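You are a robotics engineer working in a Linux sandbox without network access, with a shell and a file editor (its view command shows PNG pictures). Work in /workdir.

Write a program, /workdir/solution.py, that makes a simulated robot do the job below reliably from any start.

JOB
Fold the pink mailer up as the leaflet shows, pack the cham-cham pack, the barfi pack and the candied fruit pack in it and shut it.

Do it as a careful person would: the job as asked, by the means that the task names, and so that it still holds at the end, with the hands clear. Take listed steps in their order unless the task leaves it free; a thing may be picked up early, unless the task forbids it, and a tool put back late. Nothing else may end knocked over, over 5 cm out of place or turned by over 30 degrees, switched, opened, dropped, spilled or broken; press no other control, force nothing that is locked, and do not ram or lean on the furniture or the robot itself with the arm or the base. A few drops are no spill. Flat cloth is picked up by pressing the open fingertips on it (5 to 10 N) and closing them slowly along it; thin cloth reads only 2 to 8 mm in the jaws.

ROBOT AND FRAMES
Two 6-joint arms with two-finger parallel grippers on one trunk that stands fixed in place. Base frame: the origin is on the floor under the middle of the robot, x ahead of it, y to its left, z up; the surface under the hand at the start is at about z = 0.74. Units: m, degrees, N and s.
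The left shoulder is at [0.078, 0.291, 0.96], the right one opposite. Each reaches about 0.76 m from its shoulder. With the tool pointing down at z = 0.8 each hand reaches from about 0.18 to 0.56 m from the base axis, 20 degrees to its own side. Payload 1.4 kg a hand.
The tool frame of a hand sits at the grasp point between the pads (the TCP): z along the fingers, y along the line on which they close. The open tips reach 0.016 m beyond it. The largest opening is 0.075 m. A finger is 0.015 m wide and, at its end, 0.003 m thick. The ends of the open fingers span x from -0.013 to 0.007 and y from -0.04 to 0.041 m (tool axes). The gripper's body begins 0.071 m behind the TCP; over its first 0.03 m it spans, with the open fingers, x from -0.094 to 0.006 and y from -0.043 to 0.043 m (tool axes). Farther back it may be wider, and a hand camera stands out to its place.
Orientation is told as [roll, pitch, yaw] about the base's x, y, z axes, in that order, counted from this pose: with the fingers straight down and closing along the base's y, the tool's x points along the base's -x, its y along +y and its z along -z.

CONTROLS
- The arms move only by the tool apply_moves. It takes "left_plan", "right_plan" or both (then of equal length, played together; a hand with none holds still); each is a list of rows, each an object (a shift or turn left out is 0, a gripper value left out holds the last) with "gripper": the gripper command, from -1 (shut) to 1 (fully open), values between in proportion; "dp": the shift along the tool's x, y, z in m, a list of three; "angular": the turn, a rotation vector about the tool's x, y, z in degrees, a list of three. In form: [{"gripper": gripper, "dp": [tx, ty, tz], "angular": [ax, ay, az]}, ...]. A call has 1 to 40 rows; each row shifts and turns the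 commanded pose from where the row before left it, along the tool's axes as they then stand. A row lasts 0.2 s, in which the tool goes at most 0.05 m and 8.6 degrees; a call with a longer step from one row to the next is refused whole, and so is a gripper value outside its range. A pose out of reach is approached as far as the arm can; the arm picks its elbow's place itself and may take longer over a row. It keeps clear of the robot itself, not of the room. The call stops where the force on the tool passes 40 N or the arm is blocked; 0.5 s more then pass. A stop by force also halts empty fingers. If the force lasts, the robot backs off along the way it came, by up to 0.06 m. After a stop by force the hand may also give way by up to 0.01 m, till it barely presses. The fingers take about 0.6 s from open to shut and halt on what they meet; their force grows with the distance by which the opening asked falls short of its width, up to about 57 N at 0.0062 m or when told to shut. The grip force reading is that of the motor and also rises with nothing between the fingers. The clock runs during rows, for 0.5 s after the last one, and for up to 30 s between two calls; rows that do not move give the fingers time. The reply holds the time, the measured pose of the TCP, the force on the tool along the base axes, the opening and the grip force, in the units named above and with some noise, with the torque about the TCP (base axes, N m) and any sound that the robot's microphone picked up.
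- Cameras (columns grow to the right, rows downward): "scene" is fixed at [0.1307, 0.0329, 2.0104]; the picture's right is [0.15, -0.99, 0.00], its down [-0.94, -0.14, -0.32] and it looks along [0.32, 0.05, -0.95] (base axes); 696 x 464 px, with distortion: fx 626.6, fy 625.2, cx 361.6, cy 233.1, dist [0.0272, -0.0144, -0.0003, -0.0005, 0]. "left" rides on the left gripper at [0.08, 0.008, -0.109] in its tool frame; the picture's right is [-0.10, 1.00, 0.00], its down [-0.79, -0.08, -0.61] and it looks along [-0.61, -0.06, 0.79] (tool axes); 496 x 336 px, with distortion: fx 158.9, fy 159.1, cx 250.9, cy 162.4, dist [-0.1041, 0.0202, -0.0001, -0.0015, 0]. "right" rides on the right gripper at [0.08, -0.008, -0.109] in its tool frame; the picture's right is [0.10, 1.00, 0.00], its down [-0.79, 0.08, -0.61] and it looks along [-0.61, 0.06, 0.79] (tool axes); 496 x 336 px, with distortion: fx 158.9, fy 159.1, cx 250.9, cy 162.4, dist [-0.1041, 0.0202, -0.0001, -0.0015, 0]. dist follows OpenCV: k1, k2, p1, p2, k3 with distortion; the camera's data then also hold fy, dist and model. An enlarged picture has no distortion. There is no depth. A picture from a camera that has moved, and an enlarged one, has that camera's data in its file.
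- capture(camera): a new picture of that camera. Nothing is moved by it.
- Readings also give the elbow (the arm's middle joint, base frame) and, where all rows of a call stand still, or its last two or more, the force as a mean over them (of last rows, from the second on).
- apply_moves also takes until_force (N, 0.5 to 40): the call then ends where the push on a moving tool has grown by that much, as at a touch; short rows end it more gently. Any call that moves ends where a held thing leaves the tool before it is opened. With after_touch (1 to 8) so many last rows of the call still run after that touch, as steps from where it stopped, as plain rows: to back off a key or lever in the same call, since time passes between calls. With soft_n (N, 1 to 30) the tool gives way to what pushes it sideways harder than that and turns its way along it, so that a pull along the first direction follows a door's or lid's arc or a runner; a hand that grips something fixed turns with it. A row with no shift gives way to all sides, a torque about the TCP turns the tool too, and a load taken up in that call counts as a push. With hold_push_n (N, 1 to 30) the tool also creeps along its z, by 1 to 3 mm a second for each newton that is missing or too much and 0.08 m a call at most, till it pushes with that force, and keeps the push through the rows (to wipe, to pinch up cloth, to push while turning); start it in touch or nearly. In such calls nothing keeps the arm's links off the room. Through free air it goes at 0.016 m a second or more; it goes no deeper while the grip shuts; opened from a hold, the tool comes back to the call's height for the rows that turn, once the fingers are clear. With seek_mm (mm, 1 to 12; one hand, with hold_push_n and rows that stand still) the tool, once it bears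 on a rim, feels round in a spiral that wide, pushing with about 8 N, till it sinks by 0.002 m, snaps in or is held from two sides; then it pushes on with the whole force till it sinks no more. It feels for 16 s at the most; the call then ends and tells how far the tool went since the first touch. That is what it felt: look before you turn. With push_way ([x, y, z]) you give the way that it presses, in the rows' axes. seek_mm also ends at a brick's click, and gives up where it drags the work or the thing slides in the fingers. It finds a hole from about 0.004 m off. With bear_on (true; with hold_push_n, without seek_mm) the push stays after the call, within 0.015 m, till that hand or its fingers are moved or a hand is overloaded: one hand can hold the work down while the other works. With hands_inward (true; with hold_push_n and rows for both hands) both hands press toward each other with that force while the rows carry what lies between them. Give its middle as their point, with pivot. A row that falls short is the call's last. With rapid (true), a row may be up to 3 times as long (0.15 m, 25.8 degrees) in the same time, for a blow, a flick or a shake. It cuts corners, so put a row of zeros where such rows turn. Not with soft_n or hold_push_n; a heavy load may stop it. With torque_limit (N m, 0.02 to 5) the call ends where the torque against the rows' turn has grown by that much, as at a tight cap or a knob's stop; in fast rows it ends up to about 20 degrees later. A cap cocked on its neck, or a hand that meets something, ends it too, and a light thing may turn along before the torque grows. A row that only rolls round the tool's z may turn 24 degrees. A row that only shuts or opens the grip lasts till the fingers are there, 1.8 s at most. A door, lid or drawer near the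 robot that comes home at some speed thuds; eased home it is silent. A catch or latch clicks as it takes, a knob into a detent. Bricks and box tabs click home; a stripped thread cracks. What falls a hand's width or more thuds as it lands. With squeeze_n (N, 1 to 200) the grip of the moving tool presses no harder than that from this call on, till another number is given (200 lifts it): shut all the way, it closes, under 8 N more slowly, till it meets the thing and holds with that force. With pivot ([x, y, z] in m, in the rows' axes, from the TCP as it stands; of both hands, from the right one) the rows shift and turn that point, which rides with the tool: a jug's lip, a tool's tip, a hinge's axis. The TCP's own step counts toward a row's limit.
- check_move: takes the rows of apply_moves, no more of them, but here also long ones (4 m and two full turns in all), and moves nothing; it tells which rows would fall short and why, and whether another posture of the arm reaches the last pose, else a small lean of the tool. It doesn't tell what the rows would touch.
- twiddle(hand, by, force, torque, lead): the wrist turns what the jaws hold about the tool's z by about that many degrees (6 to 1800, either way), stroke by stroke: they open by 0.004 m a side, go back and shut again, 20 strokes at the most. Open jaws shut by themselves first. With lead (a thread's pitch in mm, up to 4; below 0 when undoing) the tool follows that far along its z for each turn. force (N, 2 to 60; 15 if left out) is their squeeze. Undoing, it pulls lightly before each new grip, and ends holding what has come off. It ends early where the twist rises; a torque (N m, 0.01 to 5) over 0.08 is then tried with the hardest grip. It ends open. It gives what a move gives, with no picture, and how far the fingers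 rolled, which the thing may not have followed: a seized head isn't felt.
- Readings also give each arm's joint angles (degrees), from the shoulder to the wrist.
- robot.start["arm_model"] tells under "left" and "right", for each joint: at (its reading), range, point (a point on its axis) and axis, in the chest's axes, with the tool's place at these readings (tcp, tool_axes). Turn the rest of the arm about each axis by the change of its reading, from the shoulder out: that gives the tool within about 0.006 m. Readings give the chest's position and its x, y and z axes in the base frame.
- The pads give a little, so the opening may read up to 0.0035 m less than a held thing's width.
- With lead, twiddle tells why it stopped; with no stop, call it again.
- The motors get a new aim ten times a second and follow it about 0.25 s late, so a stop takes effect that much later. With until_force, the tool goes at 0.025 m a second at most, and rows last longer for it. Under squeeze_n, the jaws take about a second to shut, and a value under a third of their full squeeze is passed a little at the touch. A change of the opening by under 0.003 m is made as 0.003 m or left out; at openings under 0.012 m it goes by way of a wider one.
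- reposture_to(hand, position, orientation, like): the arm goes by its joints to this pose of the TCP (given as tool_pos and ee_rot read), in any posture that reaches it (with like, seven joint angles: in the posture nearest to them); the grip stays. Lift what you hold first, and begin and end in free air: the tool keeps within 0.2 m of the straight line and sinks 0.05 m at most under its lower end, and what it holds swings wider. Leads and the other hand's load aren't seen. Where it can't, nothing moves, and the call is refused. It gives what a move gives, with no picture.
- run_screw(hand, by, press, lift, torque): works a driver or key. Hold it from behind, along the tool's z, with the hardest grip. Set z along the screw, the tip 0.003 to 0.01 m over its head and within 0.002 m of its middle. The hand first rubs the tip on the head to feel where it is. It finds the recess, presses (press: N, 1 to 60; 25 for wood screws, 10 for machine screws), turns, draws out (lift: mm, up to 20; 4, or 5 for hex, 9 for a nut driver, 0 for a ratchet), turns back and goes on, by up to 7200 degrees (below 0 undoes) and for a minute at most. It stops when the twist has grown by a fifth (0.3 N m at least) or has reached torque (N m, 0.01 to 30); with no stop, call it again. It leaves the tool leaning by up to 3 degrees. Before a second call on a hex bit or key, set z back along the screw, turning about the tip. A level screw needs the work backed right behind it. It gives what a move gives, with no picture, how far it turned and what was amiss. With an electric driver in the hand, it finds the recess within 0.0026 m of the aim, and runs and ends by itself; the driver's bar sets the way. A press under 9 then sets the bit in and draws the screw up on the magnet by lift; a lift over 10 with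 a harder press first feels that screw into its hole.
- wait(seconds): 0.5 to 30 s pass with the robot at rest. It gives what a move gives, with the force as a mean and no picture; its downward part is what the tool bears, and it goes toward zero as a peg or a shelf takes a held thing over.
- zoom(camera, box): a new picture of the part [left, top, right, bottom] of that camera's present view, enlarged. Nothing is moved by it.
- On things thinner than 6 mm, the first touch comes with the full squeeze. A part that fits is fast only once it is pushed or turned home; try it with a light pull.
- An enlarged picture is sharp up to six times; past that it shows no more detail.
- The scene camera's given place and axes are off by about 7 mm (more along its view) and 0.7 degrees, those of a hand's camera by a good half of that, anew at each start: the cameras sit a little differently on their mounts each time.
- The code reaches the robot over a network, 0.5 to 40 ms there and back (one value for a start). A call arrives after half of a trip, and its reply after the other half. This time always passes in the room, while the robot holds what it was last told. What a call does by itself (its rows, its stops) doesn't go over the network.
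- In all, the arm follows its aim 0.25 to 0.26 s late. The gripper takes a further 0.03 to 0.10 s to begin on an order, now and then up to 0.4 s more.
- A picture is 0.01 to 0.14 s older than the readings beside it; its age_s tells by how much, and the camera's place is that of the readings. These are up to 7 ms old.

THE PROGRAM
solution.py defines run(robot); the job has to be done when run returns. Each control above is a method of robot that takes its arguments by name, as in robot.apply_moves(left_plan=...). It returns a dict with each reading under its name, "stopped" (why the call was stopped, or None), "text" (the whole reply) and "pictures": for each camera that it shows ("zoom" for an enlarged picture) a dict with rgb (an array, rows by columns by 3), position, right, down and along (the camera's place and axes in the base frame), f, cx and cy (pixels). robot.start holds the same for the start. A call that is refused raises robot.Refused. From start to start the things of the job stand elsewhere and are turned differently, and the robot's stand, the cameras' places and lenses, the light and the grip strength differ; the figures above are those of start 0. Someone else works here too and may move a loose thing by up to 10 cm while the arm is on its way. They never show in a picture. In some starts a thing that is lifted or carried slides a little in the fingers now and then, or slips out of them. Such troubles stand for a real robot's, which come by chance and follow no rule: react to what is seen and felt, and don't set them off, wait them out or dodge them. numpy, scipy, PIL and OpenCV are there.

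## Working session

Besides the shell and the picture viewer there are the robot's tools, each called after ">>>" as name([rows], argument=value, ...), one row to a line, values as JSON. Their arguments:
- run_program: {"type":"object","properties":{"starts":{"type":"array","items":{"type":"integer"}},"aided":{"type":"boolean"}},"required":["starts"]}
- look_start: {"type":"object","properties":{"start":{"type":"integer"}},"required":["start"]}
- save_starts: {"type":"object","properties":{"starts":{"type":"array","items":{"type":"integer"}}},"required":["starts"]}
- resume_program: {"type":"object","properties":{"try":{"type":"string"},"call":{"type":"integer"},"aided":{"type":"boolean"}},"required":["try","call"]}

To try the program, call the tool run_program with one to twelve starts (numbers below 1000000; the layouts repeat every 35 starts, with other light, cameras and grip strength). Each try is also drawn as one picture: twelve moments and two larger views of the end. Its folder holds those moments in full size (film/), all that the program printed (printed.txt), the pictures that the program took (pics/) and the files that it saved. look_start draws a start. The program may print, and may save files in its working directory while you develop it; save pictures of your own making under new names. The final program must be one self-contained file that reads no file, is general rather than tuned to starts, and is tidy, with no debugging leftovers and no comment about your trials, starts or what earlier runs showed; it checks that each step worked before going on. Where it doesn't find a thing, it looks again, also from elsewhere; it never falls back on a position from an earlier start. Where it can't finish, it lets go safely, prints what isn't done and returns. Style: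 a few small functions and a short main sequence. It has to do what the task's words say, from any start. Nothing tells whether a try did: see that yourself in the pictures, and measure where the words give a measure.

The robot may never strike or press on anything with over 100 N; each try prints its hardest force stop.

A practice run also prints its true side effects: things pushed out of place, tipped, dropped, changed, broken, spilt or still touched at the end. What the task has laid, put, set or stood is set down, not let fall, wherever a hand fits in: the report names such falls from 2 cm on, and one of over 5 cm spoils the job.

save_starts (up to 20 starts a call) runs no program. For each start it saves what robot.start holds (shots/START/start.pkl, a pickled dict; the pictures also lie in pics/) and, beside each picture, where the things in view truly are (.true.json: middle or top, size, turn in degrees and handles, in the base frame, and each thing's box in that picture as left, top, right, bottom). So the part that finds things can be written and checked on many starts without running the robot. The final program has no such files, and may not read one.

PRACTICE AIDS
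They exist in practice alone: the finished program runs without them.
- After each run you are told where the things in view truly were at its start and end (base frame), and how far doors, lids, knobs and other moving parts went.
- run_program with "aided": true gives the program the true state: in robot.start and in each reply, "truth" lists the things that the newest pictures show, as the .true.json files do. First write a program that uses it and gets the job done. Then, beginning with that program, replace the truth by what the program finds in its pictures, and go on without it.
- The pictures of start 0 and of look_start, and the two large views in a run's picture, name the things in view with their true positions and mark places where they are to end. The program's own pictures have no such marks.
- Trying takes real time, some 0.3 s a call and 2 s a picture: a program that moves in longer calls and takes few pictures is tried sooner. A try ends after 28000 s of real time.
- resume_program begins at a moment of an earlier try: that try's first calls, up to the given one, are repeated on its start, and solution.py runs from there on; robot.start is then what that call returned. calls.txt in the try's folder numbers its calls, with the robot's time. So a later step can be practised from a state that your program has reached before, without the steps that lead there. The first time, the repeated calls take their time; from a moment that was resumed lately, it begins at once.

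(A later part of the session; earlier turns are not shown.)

```bash
cd /workdir; cat src/c_calib.py src/d_fold.py; cat dev/hooks.py; cat tools/build.sh tools/last.sh
```

```text
# ---------------------------------------------------------------- finding the flat blank, calibration

def table_grid(cell, x=(100, 900), y=(-650, 650), height=CARD):
    xs, ys = np.meshgrid(np.arange(*x, cell), np.arange(*y, cell))
    return np.dstack([xs, ys, np.full(xs.shape, TABLE + height)])


def search_blank(views):
    """Coarse pose of the flat blank and the share of it that is seen pink."""
    grid = table_grid(5)
    pink, wood = np.zeros((2, *grid.shape[:2]), bool)
    for view in views:
        colours = np.nan_to_num(view.sample(view.project(grid)))
        pink |= (pinkness(colours) > 0.06) & (colours.mean(-1) > 55) & (colours[..., 0] > colours[..., 1] + 8)
        wood |= (colours[..., 0] - colours[..., 2] > 15) & (pinkness(colours) < 0.02)
    evidence = np.where(pink, 1, np.where(wood, -1, -0.1)).astype(np.float32)
    local = table_grid(5, (-300, 301), (-300, 301))[..., :2]
    flat = on_blank(local).astype(np.float32)
    area = flat.sum()
    flat = flat * 1.5 - 0.5 * cv2.dilate(flat, np.ones((7, 7)))
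    best = (-np.inf, None)
    for angle in range(0, 360, 3):
        template = cv2.warpAffine(flat, cv2.getRotationMatrix2D((60, 60), -angle, 1), flat.shape)
        score = cv2.filter2D(evidence, -1, template, borderType=cv2.BORDER_CONSTANT)
        cell = np.unravel_index(score.argmax(), score.shape)
        best = max(best, (score[cell] / area, on_table(*grid[cell][:2], angle)), key=lambda b: b[0])
    return best[1], best[0]


def across(view, points, normals, frame=None):
    """Pixels of edge points and the outward unit normals of the edges in the picture."""
    pixels = view.project(points, frame)
    along = unit(view.project(points + np.cross(Z, normals), frame) - pixels)
    return pixels, np.stack([-along[:, 1], along[:, 0]], 1)


def pink_edges(view, pixels, normals, reach):
    """Where pink ends along each normal, and whether it does."""
    steps = np.arange(-reach - 3, reach + 3.1, 0.5)
    colours = np.nan_to_num(view.sample(pixels[:, None] + steps[:, None] * normals[:, None]))
    level, pink = magenta(colours), pinkness(colours)
    valid = (pink[:, :-12] > 0.06) & (pink[:, 12:] < 0.04) & (colours[:, 12:].mean(-1) > 50)
    drop = (level[:, 4:-8] - level[:, 8:-4]) * np.exp(-0.3 * (steps[6:-6] / reach) ** 2)
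    rows, peak = np.arange(len(pixels)), np.clip((drop * valid).argmax(1), 1, drop.shape[1] - 2)
    a, b, c = (drop[rows, peak + k] for k in (-1, 0, 1))
    shift = steps[6:-6][peak] + np.clip(0.25 * (a - c) / np.minimum(a + c - 2 * b, -1e-6), -0.5, 0.5)
    return pixels + shift[:, None] * normals, valid[rows, peak] & (b > 5)


def locate_camera(view, blank, reaches=(22, 16, 12, 8, 5, 3, 3)):
    """Pose of a camera that makes the flat blank's outline fit its picture, or None."""
    points, normals = place(blank, BLANK_RIM[0]), BLANK_RIM[1] @ blank[:3, :3].T
    six = np.zeros(6)
    for reach in reaches:
        pixels, ways = across(view, points, normals, view.frame @ nudge(six))
        found, good = pink_edges(view, pixels, ways, reach)
        if good.sum() < 70:
            return None

        def misfit(six):
            offsets = view.project(points[good], view.frame @ nudge(six)) - found[good]
            return np.r_[(offsets * ways[good]).sum(1), six[:3] / 50, six[3:] / 10]

        fit = least_squares(misfit, six, loss="cauchy", f_scale=reach / 6, x_scale=[5, 5, 5, 1, 1, 1])
        six = fit.x
    return view.frame @ nudge(six) if np.median(np.abs(fit.fun)) < 0.5 else None


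def fit_arms(rig, sightings, blank):
    """Joint offsets, bases and camera mounts that explain where the hand cameras saw the blank."""
    given = [(hand.offsets, hand.base, hand.mount) for hand in rig.hands]
    spread = np.r_[[30, 30, 5], np.tile([1, 1, 1, 2, 3, 4, 3, 3, 2, .3, .3, .01, 4, 4, 4, .4, .4, .4], 2)]

    def adopt(values):
        for hand, (offsets, base, mount), own in zip(rig.hands, given, values[3:].reshape(2, 18)):
            hand.offsets, hand.mount = offsets + own[:6], mount @ nudge(own[12:])
            hand.base = pose(own[6:9]) @ turn_about(hand.points[0], own[9:12]) @ base
        return blank @ pose([*values[:2], 0], rot(values[2] * Z))

    def misfit(values):
        moved, errors = adopt(values), [values / spread]
        for hand, q, seen in sightings:
            error = inverse(hand.tips(q)) @ moved @ seen @ inverse(hand.mount)
            errors += [error[:3, 3] / 0.7, rot_vector(error) / 0.2]
        return np.concatenate(errors)

    fit = least_squares(misfit, np.zeros(len(spread)), loss="soft_l1", f_scale=1.5, x_scale=spread, ftol=1e-4)
    return adopt(fit.x), np.median(np.abs(fit.fun[len(spread):]))


def viewpoints(hand, blank):
    """Varied poses from which a hand's camera sees the blank, all on the hand's own side."""
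    centre, result = place(blank, [0, 50, 0]), []
    for forward, sideways, height, roll, pitch, yaw in [
            (20, 130, 150, 10, 0, 0), (-40, 120, 110, 40, -10, 50), (40, 130, 100, 35, -25, -40),
            (-50, 160, 170, 5, 10, -70), (-60, 100, 120, 15, -30, -15), (10, 135, 90, 0, -15, 75),
            (60, 170, 140, 45, 5, 10), (0, 130, 100, 20, 12, 35)]:
        s = hand.side
        position = [np.clip(centre[0] + forward, 300, 500), np.clip(centre[1], -80, 80) + s * sideways, TABLE + height]
        target = pose(position, rot(-s * roll * X) @ rot(pitch * Y) @ rot(-s * yaw * Z) @ aim(Z, -Z, -X)[:3, :3])
        while hand.joints_for(target, hand.goal)[1] > 1 or hand.joints_for(target, hand.goal)[0][2] < 25:
            target = blend(target, ready(hand), 0.15)
        result.append(target)
    return result


def ready(hand):
    return aim([330, hand.side * 230, TABLE + 170], -Z, -X)


def aside(hand):
    return aim([250, hand.side * 420, TABLE + 230], -Z, -X)


def calibrate(rig):
    """Find the flat blank and use it to calibrate both arms and all cameras; returns its pose and the pictures."""
    rig.move({hand: aside(hand) for hand in rig.hands}, step=40, free=True)
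    for _ in range(4):
        views = [rig.view(), *map(rig.view, rig.hands)]
        blank, score = search_blank(views[:1])
        before = locate_camera(rig.view(None, place(blank, [0, 60, 0]), 270), blank)
        sightings = []
        for left, right in zip(*(viewpoints(hand, blank) for hand in rig.hands)):
            rig.move({rig.left: left, rig.right: right}, step=35, rest=1, free=True)
            for hand in rig.hands:
                views.append(rig.view(hand))
                seen = locate_camera(views[-1], blank)
                if seen is not None:
                    sightings.append((hand, hand.q, inverse(blank) @ seen))
        rig.move({hand: aside(hand) for hand in rig.hands}, step=40, free=True)
        after = locate_camera(rig.view(None, place(blank, [0, 60, 0]), 270), blank)
        print("calib", score, len(sightings), before is not None and after is not None and gap(before, after))
        if before is None or after is None or gap(before, after)[0] > 10:
            continue
        moved, misfit = fit_arms(rig, sightings, blank)
        print("misfit", misfit)
        rig.scene = moved @ inverse(blank) @ after
        for view in views:
            view.frame = view.hand.tips(view.q) @ view.hand.mount if view.hand else rig.scene
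        return moved, views
    raise Failed("the flat mailer was not found")


# ---------------------------------------------------------------- folding

def lean(frame, point, s, out, back, camera=-Y):
    """Fingertip pose at a point of the mailer, the wrist leaning out to side s and back toward the robot."""
    return frame @ aim(point, [-s * np.tan(np.radians(out)), np.tan(np.radians(back)), -1], camera)


def raised(target, height):
    return pose(height * Z) @ target


def lowest(target):
    """The same pose, shifted so that the lowest corner of the shut fingertips takes the place of their middle."""
    return target @ pose(np.sign(target[2, :3]) * [6, 2.5, 0])


def press(rig, hand, target, force):
    rig.move({hand: raised(target, 30)}, grip={hand: 0}, rest=1, free=True)
    rig.move({hand: [target, (target, -force * Z)]}, step=8)


def let_go(rig, hand, height=30):
    rig.move({hand: [hand.tips(hand.goal), raised(hand.tips(hand.goal), height)]}, step=12)


def pry(rig, hand, edge, outward, camera, back=0, press_n=19, roll=24, squeeze=12, shove=4):
    """Lift a flat panel by its cut edge: one fingertip stands on the card, the other pad grips the edge."""
    axis = np.cross(outward, Z)
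    along = axis * np.sign(axis @ camera)
    foot = edge - 67 * outward + (TABLE + CARD - edge[2]) * Z
    stance = turn_about(foot, -3.5 * axis) @ aim(foot + 37.5 * outward, -Z - np.tan(np.radians(back)) * along, camera)
    stance = raised(stance, 6 * np.sin(np.radians(abs(back))))

    def standing(target, toe, shove=0):
        force = -press_n * Z
        torque = np.cross(foot - target[:3, 3], force) + np.cross(target[:3, 3] - foot, -toe * Z)
        return target, np.r_[force - toe * Z - shove * outward, torque / 1000]

    rig.move({hand: raised(stance, 25)}, grip={hand: 75}, rest=1, free=True)
    rig.move({hand: [stance, standing(stance, 4)]}, step=8)
    stance = pose(-4 * outward) @ stance
    rig.move({hand: standing(stance, 4)}, grip={hand: 0}, rest=4, squeeze_n=squeeze); st(rig, 'squeezed', None, [hand])
    rolled = [pose(-a * a / 300 * outward) @ turn_about(foot, a * axis) @ stance for a in np.linspace(3, roll, 7)]
    rig.move({hand: [standing(stance, 4, shove)] + [standing(target, -3, shove) for target in rolled]}, step=5); st(rig, 'rolled', None, [hand])
    rig.move({hand: [rolled[-1], raised(rolled[-1], 4)]}, grip={hand: 75}, squeeze_n=200)
    rig.move({hand: raised(turn_about(foot, -roll * axis) @ rolled[-1], 60)}); st(rig, 'off', None, [hand])


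def by_pad(target, behind, opening):
    """The same pose, shifted so that the pad on the side `behind` takes the place of the fingertips' middle."""
    return target @ pose([6 * np.sign(target[2, 0]) * min(1, 6 * abs(target[2, 0])), -np.sign(target[:3, 1] @ behind) * opening / 2, 0])


def swing(box, name, spot, stance, angles, push=0.0, seat=0.0):
    """Stations for a fingertip behind a spot of a panel as that turns about its crease."""
    _, crease, axis, _ = PANELS[name]
    path = []
    for angle in angles:
        bent = box.bent({name: angle})
        point = place(inverse(box.frame), bent.at([*spot, 0], name))
        force = push * Z - seat * np.clip((60 - angle) / 30, 0, 1) * np.cross(Z, axis)
        path.append((stance(np.maximum(point, [-999, -999, 1.5]), angle), bent.way(force, name)))
    return path


def drag(rig, frame, goal, spots, force=5):
    """Slide the flat blank toward a goal under two fingertips."""
    def on(blank, hand):
        return lowest(lean(pose(place(blank, [*spots[hand], CARD]), rot(-90 * Z)), (0, 0, 0), -hand.side, 12, 8))

    rig.move({hand: raised(on(frame, hand), 25) for hand in spots}, grip=dict.fromkeys(spots, 0), step=35, rest=1, free=True)
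    rig.move({hand: [on(frame, hand), (on(frame, hand), -force * Z)] for hand in spots}, step=10)
    steps = [blend(frame, goal, share) for share in np.linspace(0, 1, 9)]
    paths = {}
    for hand in spots:
        ways = [unit(on(b, hand)[:3, 3] - on(a, hand)[:3, 3]) for a, b in zip(steps, steps[1:])]
        paths[hand] = [(on(blank, hand), force * (0.55 * way - Z)) for blank, way in zip(steps[1:], ways)]
    rig.move(paths, step=8, rest=1)
    rig.move({hand: [on(goal, hand), raised(on(goal, hand), 30)] for hand in spots}, step=15, free=True)


# ---- dev hooks
import pickle, json, time, os, builtins, traceback
np.set_printoptions(precision=1, suppress=True, linewidth=200)
_log = open('log.txt', 'w') if 'NOLOG' not in globals() else None
def print(*a, **k):
    builtins.print(*[round(x, 2) if isinstance(x, float) else x for x in a], **k, file=_log, flush=True)
SHORT = {'front wall': 'F', 'back wall': 'B', 'lid': 'L', 'tuck flap': 'T'}
for _s in ('left', 'right'):
    for _n, _k in (('front ear', 'fe'), ('back ear', 'be'), ('lid wing', 'w'), ('outer wall', 'o'), ('wall top', 't'), ('inner wall', 'i')):
        SHORT[f'{_s} {_n}'] = _s[0] + _k
class Spy:
    """counts calls, keeps truth"""
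    def __init__(s, robot, n=0):
        s._r = robot; s.start = robot.start; s.Refused = robot.Refused; s.n = n; s.truth = {}; s.fresh = {}; s.clock = 0; s.note(robot.start)
    def note(s, r):
        s.fresh = {t['name'].replace('pink mailer ', ''): t for t in r.get('truth') or []}; s.truth.update(s.fresh)
        s.clock = r.get('clock', s.clock)
        if r.get('stopped'): print('  STOP', s.n, r['stopped'][:160])
        for line in r.get('text', '').split('\n'):
            if any(w in line.lower() for w in ('sound', 'click', 'thud', 'short', 'heard')): print('  TEXT', s.n, line[:200])
    def __getattr__(s, name):
        if name.startswith('_'): raise AttributeError(name)
        def f(**k):
            s.n += 1
            r = getattr(s._r, name)(**k); s.note(r); return r
        return f
def tr(rig):
    f = rig.robot.fresh; m = f.get('pink mailer')
    return (f"[{m['centre'][0]*1000:.0f} {m['centre'][1]*1000:.0f} {m['centre'][2]*1000:.0f} y{m['yaw']:.0f} t{m['tilt']}] " if m else '') + ' '.join(f"{SHORT[n]}{t['now']:.0f}" for n, t in sorted(f.items()) if n in SHORT and abs(t['now']) > 0.6)
def st(rig, tag='', box=None, hands=None):
    out = f'#{rig.robot.n} {tag} '
    for h in hands or rig.hands:
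        p = h.tips()[:3, 3]; e = p - h.tips(h.goal)[:3, 3]
        if box is not None: p = place(inverse(box), p); e = e @ box[:3, :3]
        out += f'{h.name[0]}{p} e{e} r{gap(h.tips(), h.tips(h.goal))[1]:.1f} w{h.width:.0f} '
    print(out + tr(rig))
def save(rig, tag, *more):
    more = [('box', m.frame, m.angles) if isinstance(m, Box) else m for m in more]
    r = rig.robot; rig.robot = None; rp = rig.reply; rig.reply = None
    pickle.dump((r.n, r.truth, [dict(h.__dict__) for h in rig.hands], {k: v for k, v in rig.__dict__.items() if k not in ('left', 'right', 'hands')}, more), open(f'ck_{tag}.pkl', 'wb'))
    rig.robot = r; rig.reply = rp
    print('CHECKPOINT', tag, 'call', r.n, 't', r.clock)
def load(robot, path):
    n, truth, hs, d, more = pickle.load(open('/workdir/runs/' + path, 'rb'))
    rig = Rig.__new__(Rig); rig.__dict__.update(d); rig.hands = (Hand.__new__(Hand), Hand.__new__(Hand))
    for h, v in zip(rig.hands, hs): h.load = np.zeros(6); h.opening = 37.5*(v.get('grip',0)+1); h.__dict__.update(v)
    rig.left, rig.right = rig.hands; rig.robot = Spy(robot, n); rig.robot.truth = truth
    return (rig, *[Box(m[1], m[2]) if isinstance(m, tuple) else m for m in more])
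def run(robot):
    t0 = time.time()
    try: exp(robot)
    except Exception: print(traceback.format_exc())
    print('real', time.time() - t0, 'cpu', time.process_time())
def tilt(deg, az):
    return -Z*np.cos(np.radians(deg)) + heading(az)*np.sin(np.radians(deg))
def lower(p, fingers, cam, w):
    T = aim(p, fingers, cam)
    return T @ pose(np.sign(T[2, 1]) * w / 2 * Y)
def true_frame(rig, B0=None):
    m = rig.robot.truth['pink mailer']
    return on_table(m['centre'][0]*1000, m['centre'][1]*1000, m['yaw'])
def refit(rig, B):
    seen = locate_camera(rig.view(None, place(B, [0, 60, 0]), 270), B)
    M = rig.scene @ inverse(seen) @ B
    ray = unit(M[:3, 3] - rig.scene[:3, 3])
    p = M[:3, 3] + ray * (TABLE - M[2, 3]) / ray[2]
    return on_table(p[0], p[1], angle_of(M))
NAMES = {'front wall': 'front', 'back wall': 'back', 'lid': 'lid', 'tuck flap': 'flap'}
for _s, _k in (('left', -1), ('right', 1)):
    for _n, _m in (('front ear', 'front ear'), ('back ear', 'back ear'), ('lid wing', 'wing'), ('outer wall', 'outer'), ('wall top', 'top'), ('inner wall', 'inner')):
        NAMES[f'{_s} {_n}'] = (_m, _k)
def tbox(rig, shift=(-6.5, 0.5)):
    """true box in the calibrated frame of start 34"""
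    t, f = rig.robot.truth, rig.robot.fresh
    m = t['pink mailer']; yaw = [m['yaw']]
    for n, off in (('back wall', 0), ('front wall', 180), ('right outer wall', -90), ('left outer wall', 90)):
        if n in f and 'pink mailer' in f: yaw.append(m['yaw'] + wrap(np.degrees(np.arctan2(f[n]['axis'][1], f[n]['axis'][0])) - off - m['yaw']))
    return Box(on_table(m['centre'][0]*1000 + shift[0], m['centre'][1]*1000 + shift[1], np.mean(yaw)), {NAMES[n]: v['now'] for n, v in t.items() if n in NAMES})
def tab(rig, tag, s, F=None):
    b=tbox(rig); p=place(inverse(b.frame),b.at([s*212.3,0,1.5],('inner',s))); h=rig.right if s>0 else rig.left
    print(f'#{rig.robot.n}',tag,[b.angles[n,s] for n in('outer','top','inner')],f'tab u{s*p[0]:.2f} z{p[2]:.2f} w{h.width:.1f}',place(inverse(b.frame),h.tips()[:3,3]))
def dump(name, views, **more):
    pickle.dump(dict(views=[(v.lens, v.rgb, v.frame, v.hand and v.hand.name, v.q) for v in views], **more), open(name + '.pkl', 'wb'))
def undump(path):
    d = pickle.load(open(path, 'rb')); d['views'] = [View(dict(l, rgb=rgb), f) for l, rgb, f, *_ in d['views']]; return d
#!/bin/bash
# build.sh <exp files>: dev build
cd /workdir; cat src/*.py dev/hooks.py "$@" > solution.py; python3 -m py_compile solution.py
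#!/bin/bash
# last.sh [cols width first]: log of the last run and a montage of its pictures
cd /workdir; R=$(ls -d runs/* | tail -1); echo $R; cat $R/log.txt
[ -n "$1" ] && python3 tools/mm.py view/a.jpg $1 $2 $(ls $R/pics/*.png | grep -v '/000_' | tail -n ${3:-12})
exit 0
```

```bash
cd /workdir; for f in e21 e22 e23 e24 side e31 pack e33; do echo "#### $f"; cat dev/$f.py; done
```

```text
#### e21
def exp(robot):
    rig,B=load(robot,'008_start34/ck_cal.pkl'); L,R=rig.hands
    G=on_table(430,0,-90)
    b=Box(B)
    for i in range(1):
        drag(rig,b.frame,G,{L:(-120,0),R:(120,0)}); st(rig,'drag',G); b=tbox(rig); print(b.frame[:3,3],angle_of(b.frame))
    rig.move({L:ready(L),R:ready(R)},free=True); W=b.way
    pry(rig,R,b.at([45,-109.3,0]),W(-Y),W(X),12,press_n=22,roll=27,squeeze=14,shove=6)
    b=tbox(rig); W=b.way; save(rig,'pry1',b)
    pry(rig,R,b.at([45,-109.3,0]),W(-Y),W(X),15,press_n=22,roll=35,squeeze=14,shove=5)
    b=tbox(rig); W=b.way; B=b.frame; save(rig,'pry2',b)
    a0=b.angles['front']
    f=lambda p,a: by_pad(lean(B,p,1,25,np.interp(a,[30,100],[28,5]),X),W(-Y),26)
    p0=place(inverse(B),b.at([45,-109.3,0],'front')); z0=max(p0[2]-12,2)
    rig.move({R:f(p0+[0,-12,25],0)},grip={R:26},free=True)
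    H=lowest(lean(B,[-50,15,3],-1,25,8))
    press(rig,L,H,16)
    rig.move({R:[f([45,p0[1]-10,z0],0),(f([45,p0[1]+6,z0],0),W([0,2,0]))]},step=8); st(rig,'before',B)
    for angles,r in (([a0+5,a0+15,50],49),([55,70,85],47),([100,115,130,145,155],45)):
        rig.move({R:swing(b,'front',(45,-51.5-r),f,angles,2.5,3)},step=8); st(rig,f'{angles[-1]}',B,[R])
    rig.robot.wait(seconds=8)
    rig.move({R:swing(b,'front',(45,-51.5-45),f,[140,120,100,80])},step=12); st(rig,'back',B)
    let_go(rig,R,40); let_go(rig,L,80); st(rig,'front done',B)
    b=tbox(rig); save(rig,'front',b)
#### e22
def exp(robot):
    rig,b=load(robot,'033_start34/ck_pry2.pkl'); L,R=rig.hands
    W=b.way; B=b.frame; a0=b.angles['front']; U=18
    f=lambda p,a: by_pad(lean(B,p,1,33,np.interp(a,[30,100],[27,10]),X),W(-Y),26)
    p0=place(inverse(B),b.at([U,-109.3,0],'front')); z0=max(p0[2]-12,2)
    H=lowest(lean(B,[-30,16,3],-1,32,0))
    rig.move({R:f(p0+[0,-12,25],0),L:raised(H,60)},grip={R:26,L:0},free=True)
    press(rig,L,H,16)
    rig.move({R:[f([U,p0[1]-10,z0],0),(f([U,p0[1]+6,z0],0),W([0,2,0]))]},step=8); st(rig,'before',B)
    def both(path): return {R:path,L:[(H,-16*Z-F*[1,1,0]) for T,F in path]}
    for angles,r in (([a0+5,a0+15,50],47),([55,70,85],47),([97],47),([109],47),([121],47),([133],47),([145],47),([157],47)):
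        rig.move(both(swing(b,'front',(U,-51.5-r),f,angles,3.5,2)),step=6); st(rig,f'{angles[-1]}',B)
    rig.robot.wait(seconds=8)
    rig.move(both(swing(b,'front',(U,-51.5-44),f,[140,120,100,80])),step=12); st(rig,'back',B)
    let_go(rig,R,40); let_go(rig,L,80); st(rig,'front done',B)
    b=tbox(rig); save(rig,'front',b)
#### e23
def exp(robot):
    rig,b=load(robot,'035_start34/ck_front.pkl'); L,R=rig.hands
    g=lambda F,z: lean(F,[35,-55,z],1,10,4,X)
    rig.move({R:g(b.frame,80),L:ready(L)},grip={R:45},free=True); rig.move({R:g(b.frame,35)},step=12); rig.move({R:g(b.frame,35)},grip={R:0},rest=3)
    G=on_table(380,0,-90)
    rig.move({R:g(G,35)},step=10,rest=1); rig.move({R:g(G,35)},grip={R:45},rest=2); rig.move({R:g(G,85)},free=True); st(rig,'carried',G)
    b=tbox(rig)
    for s,h,o in((1,R,L),(-1,L,R)):
        pry(rig,h,b.at([s*133.5,74,0]),b.way(s*X),b.way(-Y),10,roll=26,shove=2); b=tbox(rig)
        E=('back ear',s); B=b.frame; W=b.way
        f=lambda p,a: by_pad(lean(B,p,s,np.clip(60-a*0.5,12,36),5),W(s*X),26)
        H=lowest(lean(B,[-s*35,80,3],-s,22,5))
        rig.move({h:f([s*145,74,40],0),o:raised(H,70)},grip={o:0,h:26},step=30,free=True)
        press(rig,o,H,10)
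        def both(path): return {h:path,o:[(H,-10*Z-F*[1,1,0]) for T,F in path]}
        rig.move({h:[f([s*141,74,1.5],0),(f([s*127,74,1.5],0),W([-2.5*s,0,0]))]},step=8); st(rig,'under',B,[h])
        rig.move(both(swing(b,E,(s*(85+39),74),f,[12,24,36,50,70,90,110,130,145,157],1.5,2)),step=8); st(rig,'over',B)
        rig.robot.wait(seconds=8)
        rig.move(both(swing(b,E,(s*(85+39),74),f,[140,120,100,82])),step=12)
        rig.move({k:[k.tips(k.goal),raised(k.tips(k.goal),50),raised(k.tips(k.goal),80)] for k in rig.hands},step=15); st(rig,'done',B); b=tbox(rig)
        rig.move({k:ready(k) for k in rig.hands},step=35,free=True)
    b=tbox(rig); save(rig,'bears',b)
    for s,h,o in((1,R,L),(-1,L,R)):
        E=('front ear',s); B=b.frame
        H=lowest(lean(B,[-s*130,10,3],-s,15,0))
        def G(a,up=0): return raised(b.bent({E:a,'front':88}).panel(E)@aim([s*119,-76,1.5],Y,-s*X),up)
        rig.move({h:G(8,45),o:raised(H,80)},grip={o:0,h:40},step=30,free=True)
        press(rig,o,H,10)
        rig.move({h:G(8)},step=12); rig.move({h:G(8)},grip={h:0},rest=3); st(rig,'grip',B)
        for aa in ((20,40,60,80),(100,120,140,160)):
            rig.move({h:[G(a) for a in aa]},step=8,rest=1); st(rig,str(aa[-1]),B)
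        rig.robot.wait(seconds=8)
        rig.move({h:[G(a) for a in(140,120,97)]},step=12); rig.move({h:G(97)},grip={h:25},rest=2)
        rig.move({k:[k.tips(k.goal),raised(k.tips(k.goal),50),raised(k.tips(k.goal),80)] for k in rig.hands},step=15); st(rig,'done',B); b=tbox(rig)
        rig.move({k:ready(k) for k in rig.hands},step=35,free=True)
    b=tbox(rig); rig.view(R); rig.view(L); rig.view(None,place(B,[0,60,0]),270)
    save(rig,'ears',b)
#### e24
def exp(robot):
    rig,b=load(robot,'036_start34/ck_ears.pkl'); L,R=rig.hands
    F=b.frame; W=b.way
    def ear(s,al,psi,along,out,up=0):
        p=place(inverse(F)@b.bent({'back':al}).panel('back'),[s*85,51.5+along,out+1.5]); return lean(F,p,s,0,psi)@pose(-up*Z)
    def loaded(T,al,M,P=5):
        c=b.at([0,51.5,1.5]); f=-P*Z; tq=(np.cross(c-T[:3,3],f)@W(X)+M)*W(X)
        return T,np.r_[f,tq/1000]
    rig.move({L:ear(-1,0,0,24,28,40)},grip={L:36},free=True); rig.move({L:ear(-1,0,0,24,28)},step=12); rig.move({L:ear(-1,0,0,24,28)},grip={L:0},rest=3); st(rig,'gripL',F,[L])
    rig.move({L:[loaded(ear(-1,a,a,24,28),a,M) for a,M in((10,250),(20,350),(30,250),(45,180))]},step=7,rest=1); st(rig,'45',F,[L])
    rig.move({R:ear(1,45,8,30,33,45)},grip={R:36},free=True); rig.move({R:ear(1,45,8,30,33)},step=12); rig.move({R:ear(1,45,8,30,33)},grip={R:0},rest=3); st(rig,'gripR',F)
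    rig.move({L:ear(-1,45,45,24,28),R:loaded(ear(1,45,8,30,33),45,170)},grip={L:36},rest=1); rig.move({L:ear(-1,45,45,24,28,40)}); 
    rig.move({L:lean(F,[-130,-10,110],-1,10,35)},free=True); st(rig,'Loff',F)
    rig.move({R:[loaded(ear(1,a,a-37,30,33),a,170) for a in(55,65,75,85,90)]},step=7,rest=1); st(rig,'90',F)
    save(rig,'back90',b)
    A=lean(F,[-85,10,18],-1,0,42)
    rig.move({L:A@pose(-55*Z)},grip={L:36},free=True); rig.move({L:A},step=12); rig.move({L:A},grip={L:0},rest=3); st(rig,'gripA',F)
    T=R.tips(R.goal); rig.move({R:T},grip={R:25},rest=2); rig.move({R:[T@pose(-45*Z),lean(F,[200,-8,90],1,30,33)]},free=True); st(rig,'Roff',F)
    rig.view(R); rig.view(None,place(F,[0,60,0]),270)
    save(rig,'held',b)
#### side
def polar(centre, r, a):
    return np.array(centre) + r*np.array([np.cos(np.radians(a)), np.sin(np.radians(a))])
def side_roll(rig, F, s, h, o, A, back=33, v=-6):
    W=lambda x: F[:3,:3]@np.asarray(x,float)
    def station(p, out, force=(0,0), opening=0):
        T=lean(F,[s*p[0],v,p[1]],s,out,back)
        return T@pose([5,0,0])@pose(np.sign(T[:3,1]@W(s*X))*opening/2*Y), W([s*force[0],0,force[1]]), opening
    def held(roll, press=0):
        return turn_about(place(F,[-s*88,0,0]), W(-s*roll*Y))@A, -press*Z
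    def lifting(a, push):
        d=max(a,67)
        p=polar(polar((88.3,1.5),122,a),-17,d); p=polar(p,5,d-90)
        return station(p,np.interp(a,[60,95],[32,22]),polar(polar((0,0),push,a+90),-np.interp(a,[20,60],[2.5,0]),a))
    def topping(a,push,opening=0,out=15):
        return station(polar(polar((86.5,60),45,a),3.5,a-90),out,polar((0,0),push,a+90),opening)
    def tucking(a,push,out):
        p=polar(polar((82,59.5),42,a),1.5,a-90)
        return station(p,out,polar((0,0),push,a+90),(96-p[0]))
    rig.move({o:held(8),h:station((228,40),32)},step=15,rest=1)
    rig.move({h:[station((222,16),32),station((200,14),32)]},step=12); st(rig,'under',F,[h])
    rig.move({o:held(0,5),h:lifting(17,1.5)},step=8)
    rig.move({h:[lifting(*a) for a in[(25,2),(35,1.5),(50,1.2),(65,1.2),(80,1.2),(92,1.2)]]},step=12); st(rig,'raised',F)
    rig.move({h:[topping(100,3,0,20),topping(115,4.5,0,18),topping(135,3),topping(135,3,45),topping(150,2.5,52,12),topping(165,2.5,56,10),topping(180,2.5,58,10)]},step=6); st(rig,'180',F)
    rig.move({h:[tucking(*a) for a in[(190,3,10),(205,3,10),(220,2.5,8),(235,2.5,6),(250,2.5,3),(258,2.5,0)]]},step=5,rest=1); st(rig,'tucked',F,[h])
    T=lambda z: lean(F,[s*86,v,z],s,0,back)@pose([5,0,0])
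    rig.move({h:T(22)},rest=1)
    for k in range(3):
        rig.move({h:T(22)},grip={h:0},rest=4); tab(rig,'shut',s)
        rig.move({h:(T(22),-6*Z)},grip={h:7},rest=1)
        rig.move({h:(T(22),-6*Z)},grip={h:10.2},rest=2); tab(rig,'10.2',s)
        rig.move({h:[(T(14),-4*Z),T(14)]},step=3); tab(rig,'stroke',s)
        rig.move({h:T(14)},grip={h:28},rest=2)
        rig.move({h:T(14)},grip={h:0},rest=6,squeeze_n=2); tab(rig,'feel',s); w=h.width
        rig.move({h:T(14)},grip={h:22},rest=1,squeeze_n=200)
        if w<12: break
    P=lean(F,[s*82,v,62],s,0,back)@pose([-5,0,0])
    rig.move({h:[T(14),T(14)@pose(-70*Z)]},free=True)
    rig.move({h:raised(P,12)},grip={h:0},rest=2,free=True)
    rig.move({h:[P,(P,-12*Z)]},step=6,rest=2); tab(rig,'pressed',s)
    rig.move({h:[P,raised(P,20)]},step=10); st(rig,'up',F)
#### e31
def exp(robot):
    rig,F=load(robot,'045_start34/ck_side1.pkl'); L,R=rig.hands
    A=L.tips(L.goal)
    rig.move({L:A},grip={L:30},rest=2); rig.move({L:[A@pose(-55*Z),lean(F,[-200,-8,90],-1,30,33)]},free=True); st(rig,'Loff',F)
    F=tbox(rig).frame
    A=lean(F,[85,10,18],1,0,42)
    rig.move({R:A@pose(-72*Z)},grip={R:36},rest=1,free=True); rig.move({R:A},step=12); rig.move({R:A},grip={R:0},rest=3); st(rig,'gripA',F)
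    side_roll(rig,F,-1,L,R,A)
    rig.move({R:A},grip={R:30},rest=2); rig.move({R:[A@pose(-72*Z),ready(R)],L:[L.tips(L.goal)@pose(-20*Z),ready(L)]},free=True); st(rig,'done',F)
    rig.view(R); rig.view(L); rig.view(None,place(F,[0,30,40]),200)
    save(rig,'sides',tbox(rig))
#### pack
PACKS={'cham-cham pack':((100,45,24),(9,13,3),18),'barfi pack':((75,40,20),(-29,12,27),18),'candied fruit pack':((40,55,20),(43,11,27),20)}
def tpack(rig,name):
    t=rig.robot.truth[name]
    return on_table(t['centre'][0]*1000-6.5,t['centre'][1]*1000+.5,t['yaw']+(90 if 'cand' in name else 0))
def grasp_for(hand,frame,height):
    best=None
    for pitch in (12,22,32):
        for turn in (0,180):
            local=pose(rotation=rot(turn*Z))@aim([0,0,height-11],-Z-np.tan(np.radians(pitch))*X,X)
            q,miss=hand.joints_for(frame@local,hand.joints_for(ready(hand),hand.zero)[0])
            if miss<1 and q[2]>25 and abs(q[5])<110: return frame@local,pitch
def pack(rig,F,name):
    size,spot,tilt=PACKS[name]; P=tpack(rig,name); h=rig.left if P[1,3]>F[1,3] else rig.right; s=-h.side
    G,pitch=grasp_for(h,P,size[2])
    rig.move({h:[raised(ready(h),-40),raised(G,70)]},grip={h:75},step=35,rest=1,free=True)
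    rig.move({h:G},step=15,rest=1); rig.move({h:G},grip={h:0},rest=8,squeeze_n=7); st(rig,'gripped',None,[h])
    local=aim([0,0,size[2]-11],-Z-np.tan(np.radians(pitch))*s*X,s*X)
    D=F@pose(np.add(spot,[0,0,size[1]/2*np.sin(np.radians(tilt))]),rot(tilt*X))@local
    up=D@pose(); above=pose((80-spot[2])*(F[:3,:3]@[0,-np.tan(np.radians(tilt)),1]))@D
    rig.move({h:[raised(G,90),pose(F[:3,:3]@[s*130,-25,20])@above,above]},step=30,rest=1,free=True); st(rig,'above',F,[h])
    rig.move({h:D},step=10,rest=2); st(rig,'down',F,[h])
    rig.move({h:D},grip={h:size[1]+7},rest=3,squeeze_n=200)
    rig.move({h:[above,pose(F[:3,:3]@[s*130,-25,20])@above,ready(h)]},step=25,free=True); st(rig,'out',F,[h])
    rig.view(h); t=rig.robot.truth[name]; b=tbox(rig)
    print(name,place(inverse(b.frame),np.array(t['centre'])*1000+[-6.5,.5,0]),t['yaw'],t['tilt'])
    return b.frame
#### e33
def exp(robot):
    rig,b=load(robot,'046_start34/ck_sides.pkl'); L,R=rig.hands
    F=b.frame
    for n,(x,y,yaw) in {'cham-cham pack':(368,-308,-166),'barfi pack':(470,261,16),'candied fruit pack':(538,-327,36)}.items():
        rig.robot.truth[n]={'centre':[x/1000,y/1000,.75],'yaw':yaw,'tilt':0}
    for n in PACKS: F=pack(rig,F,n)
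    save(rig,'packed',tbox(rig))
    fold_wing(rig,1,on_table(400,0,-90)); save(rig,'wing1')
    fold_wing(rig,-1); rig.view(R); save(rig,'wings')
    precrease(rig,1); save(rig,'creased')
    shut(rig,1)
```

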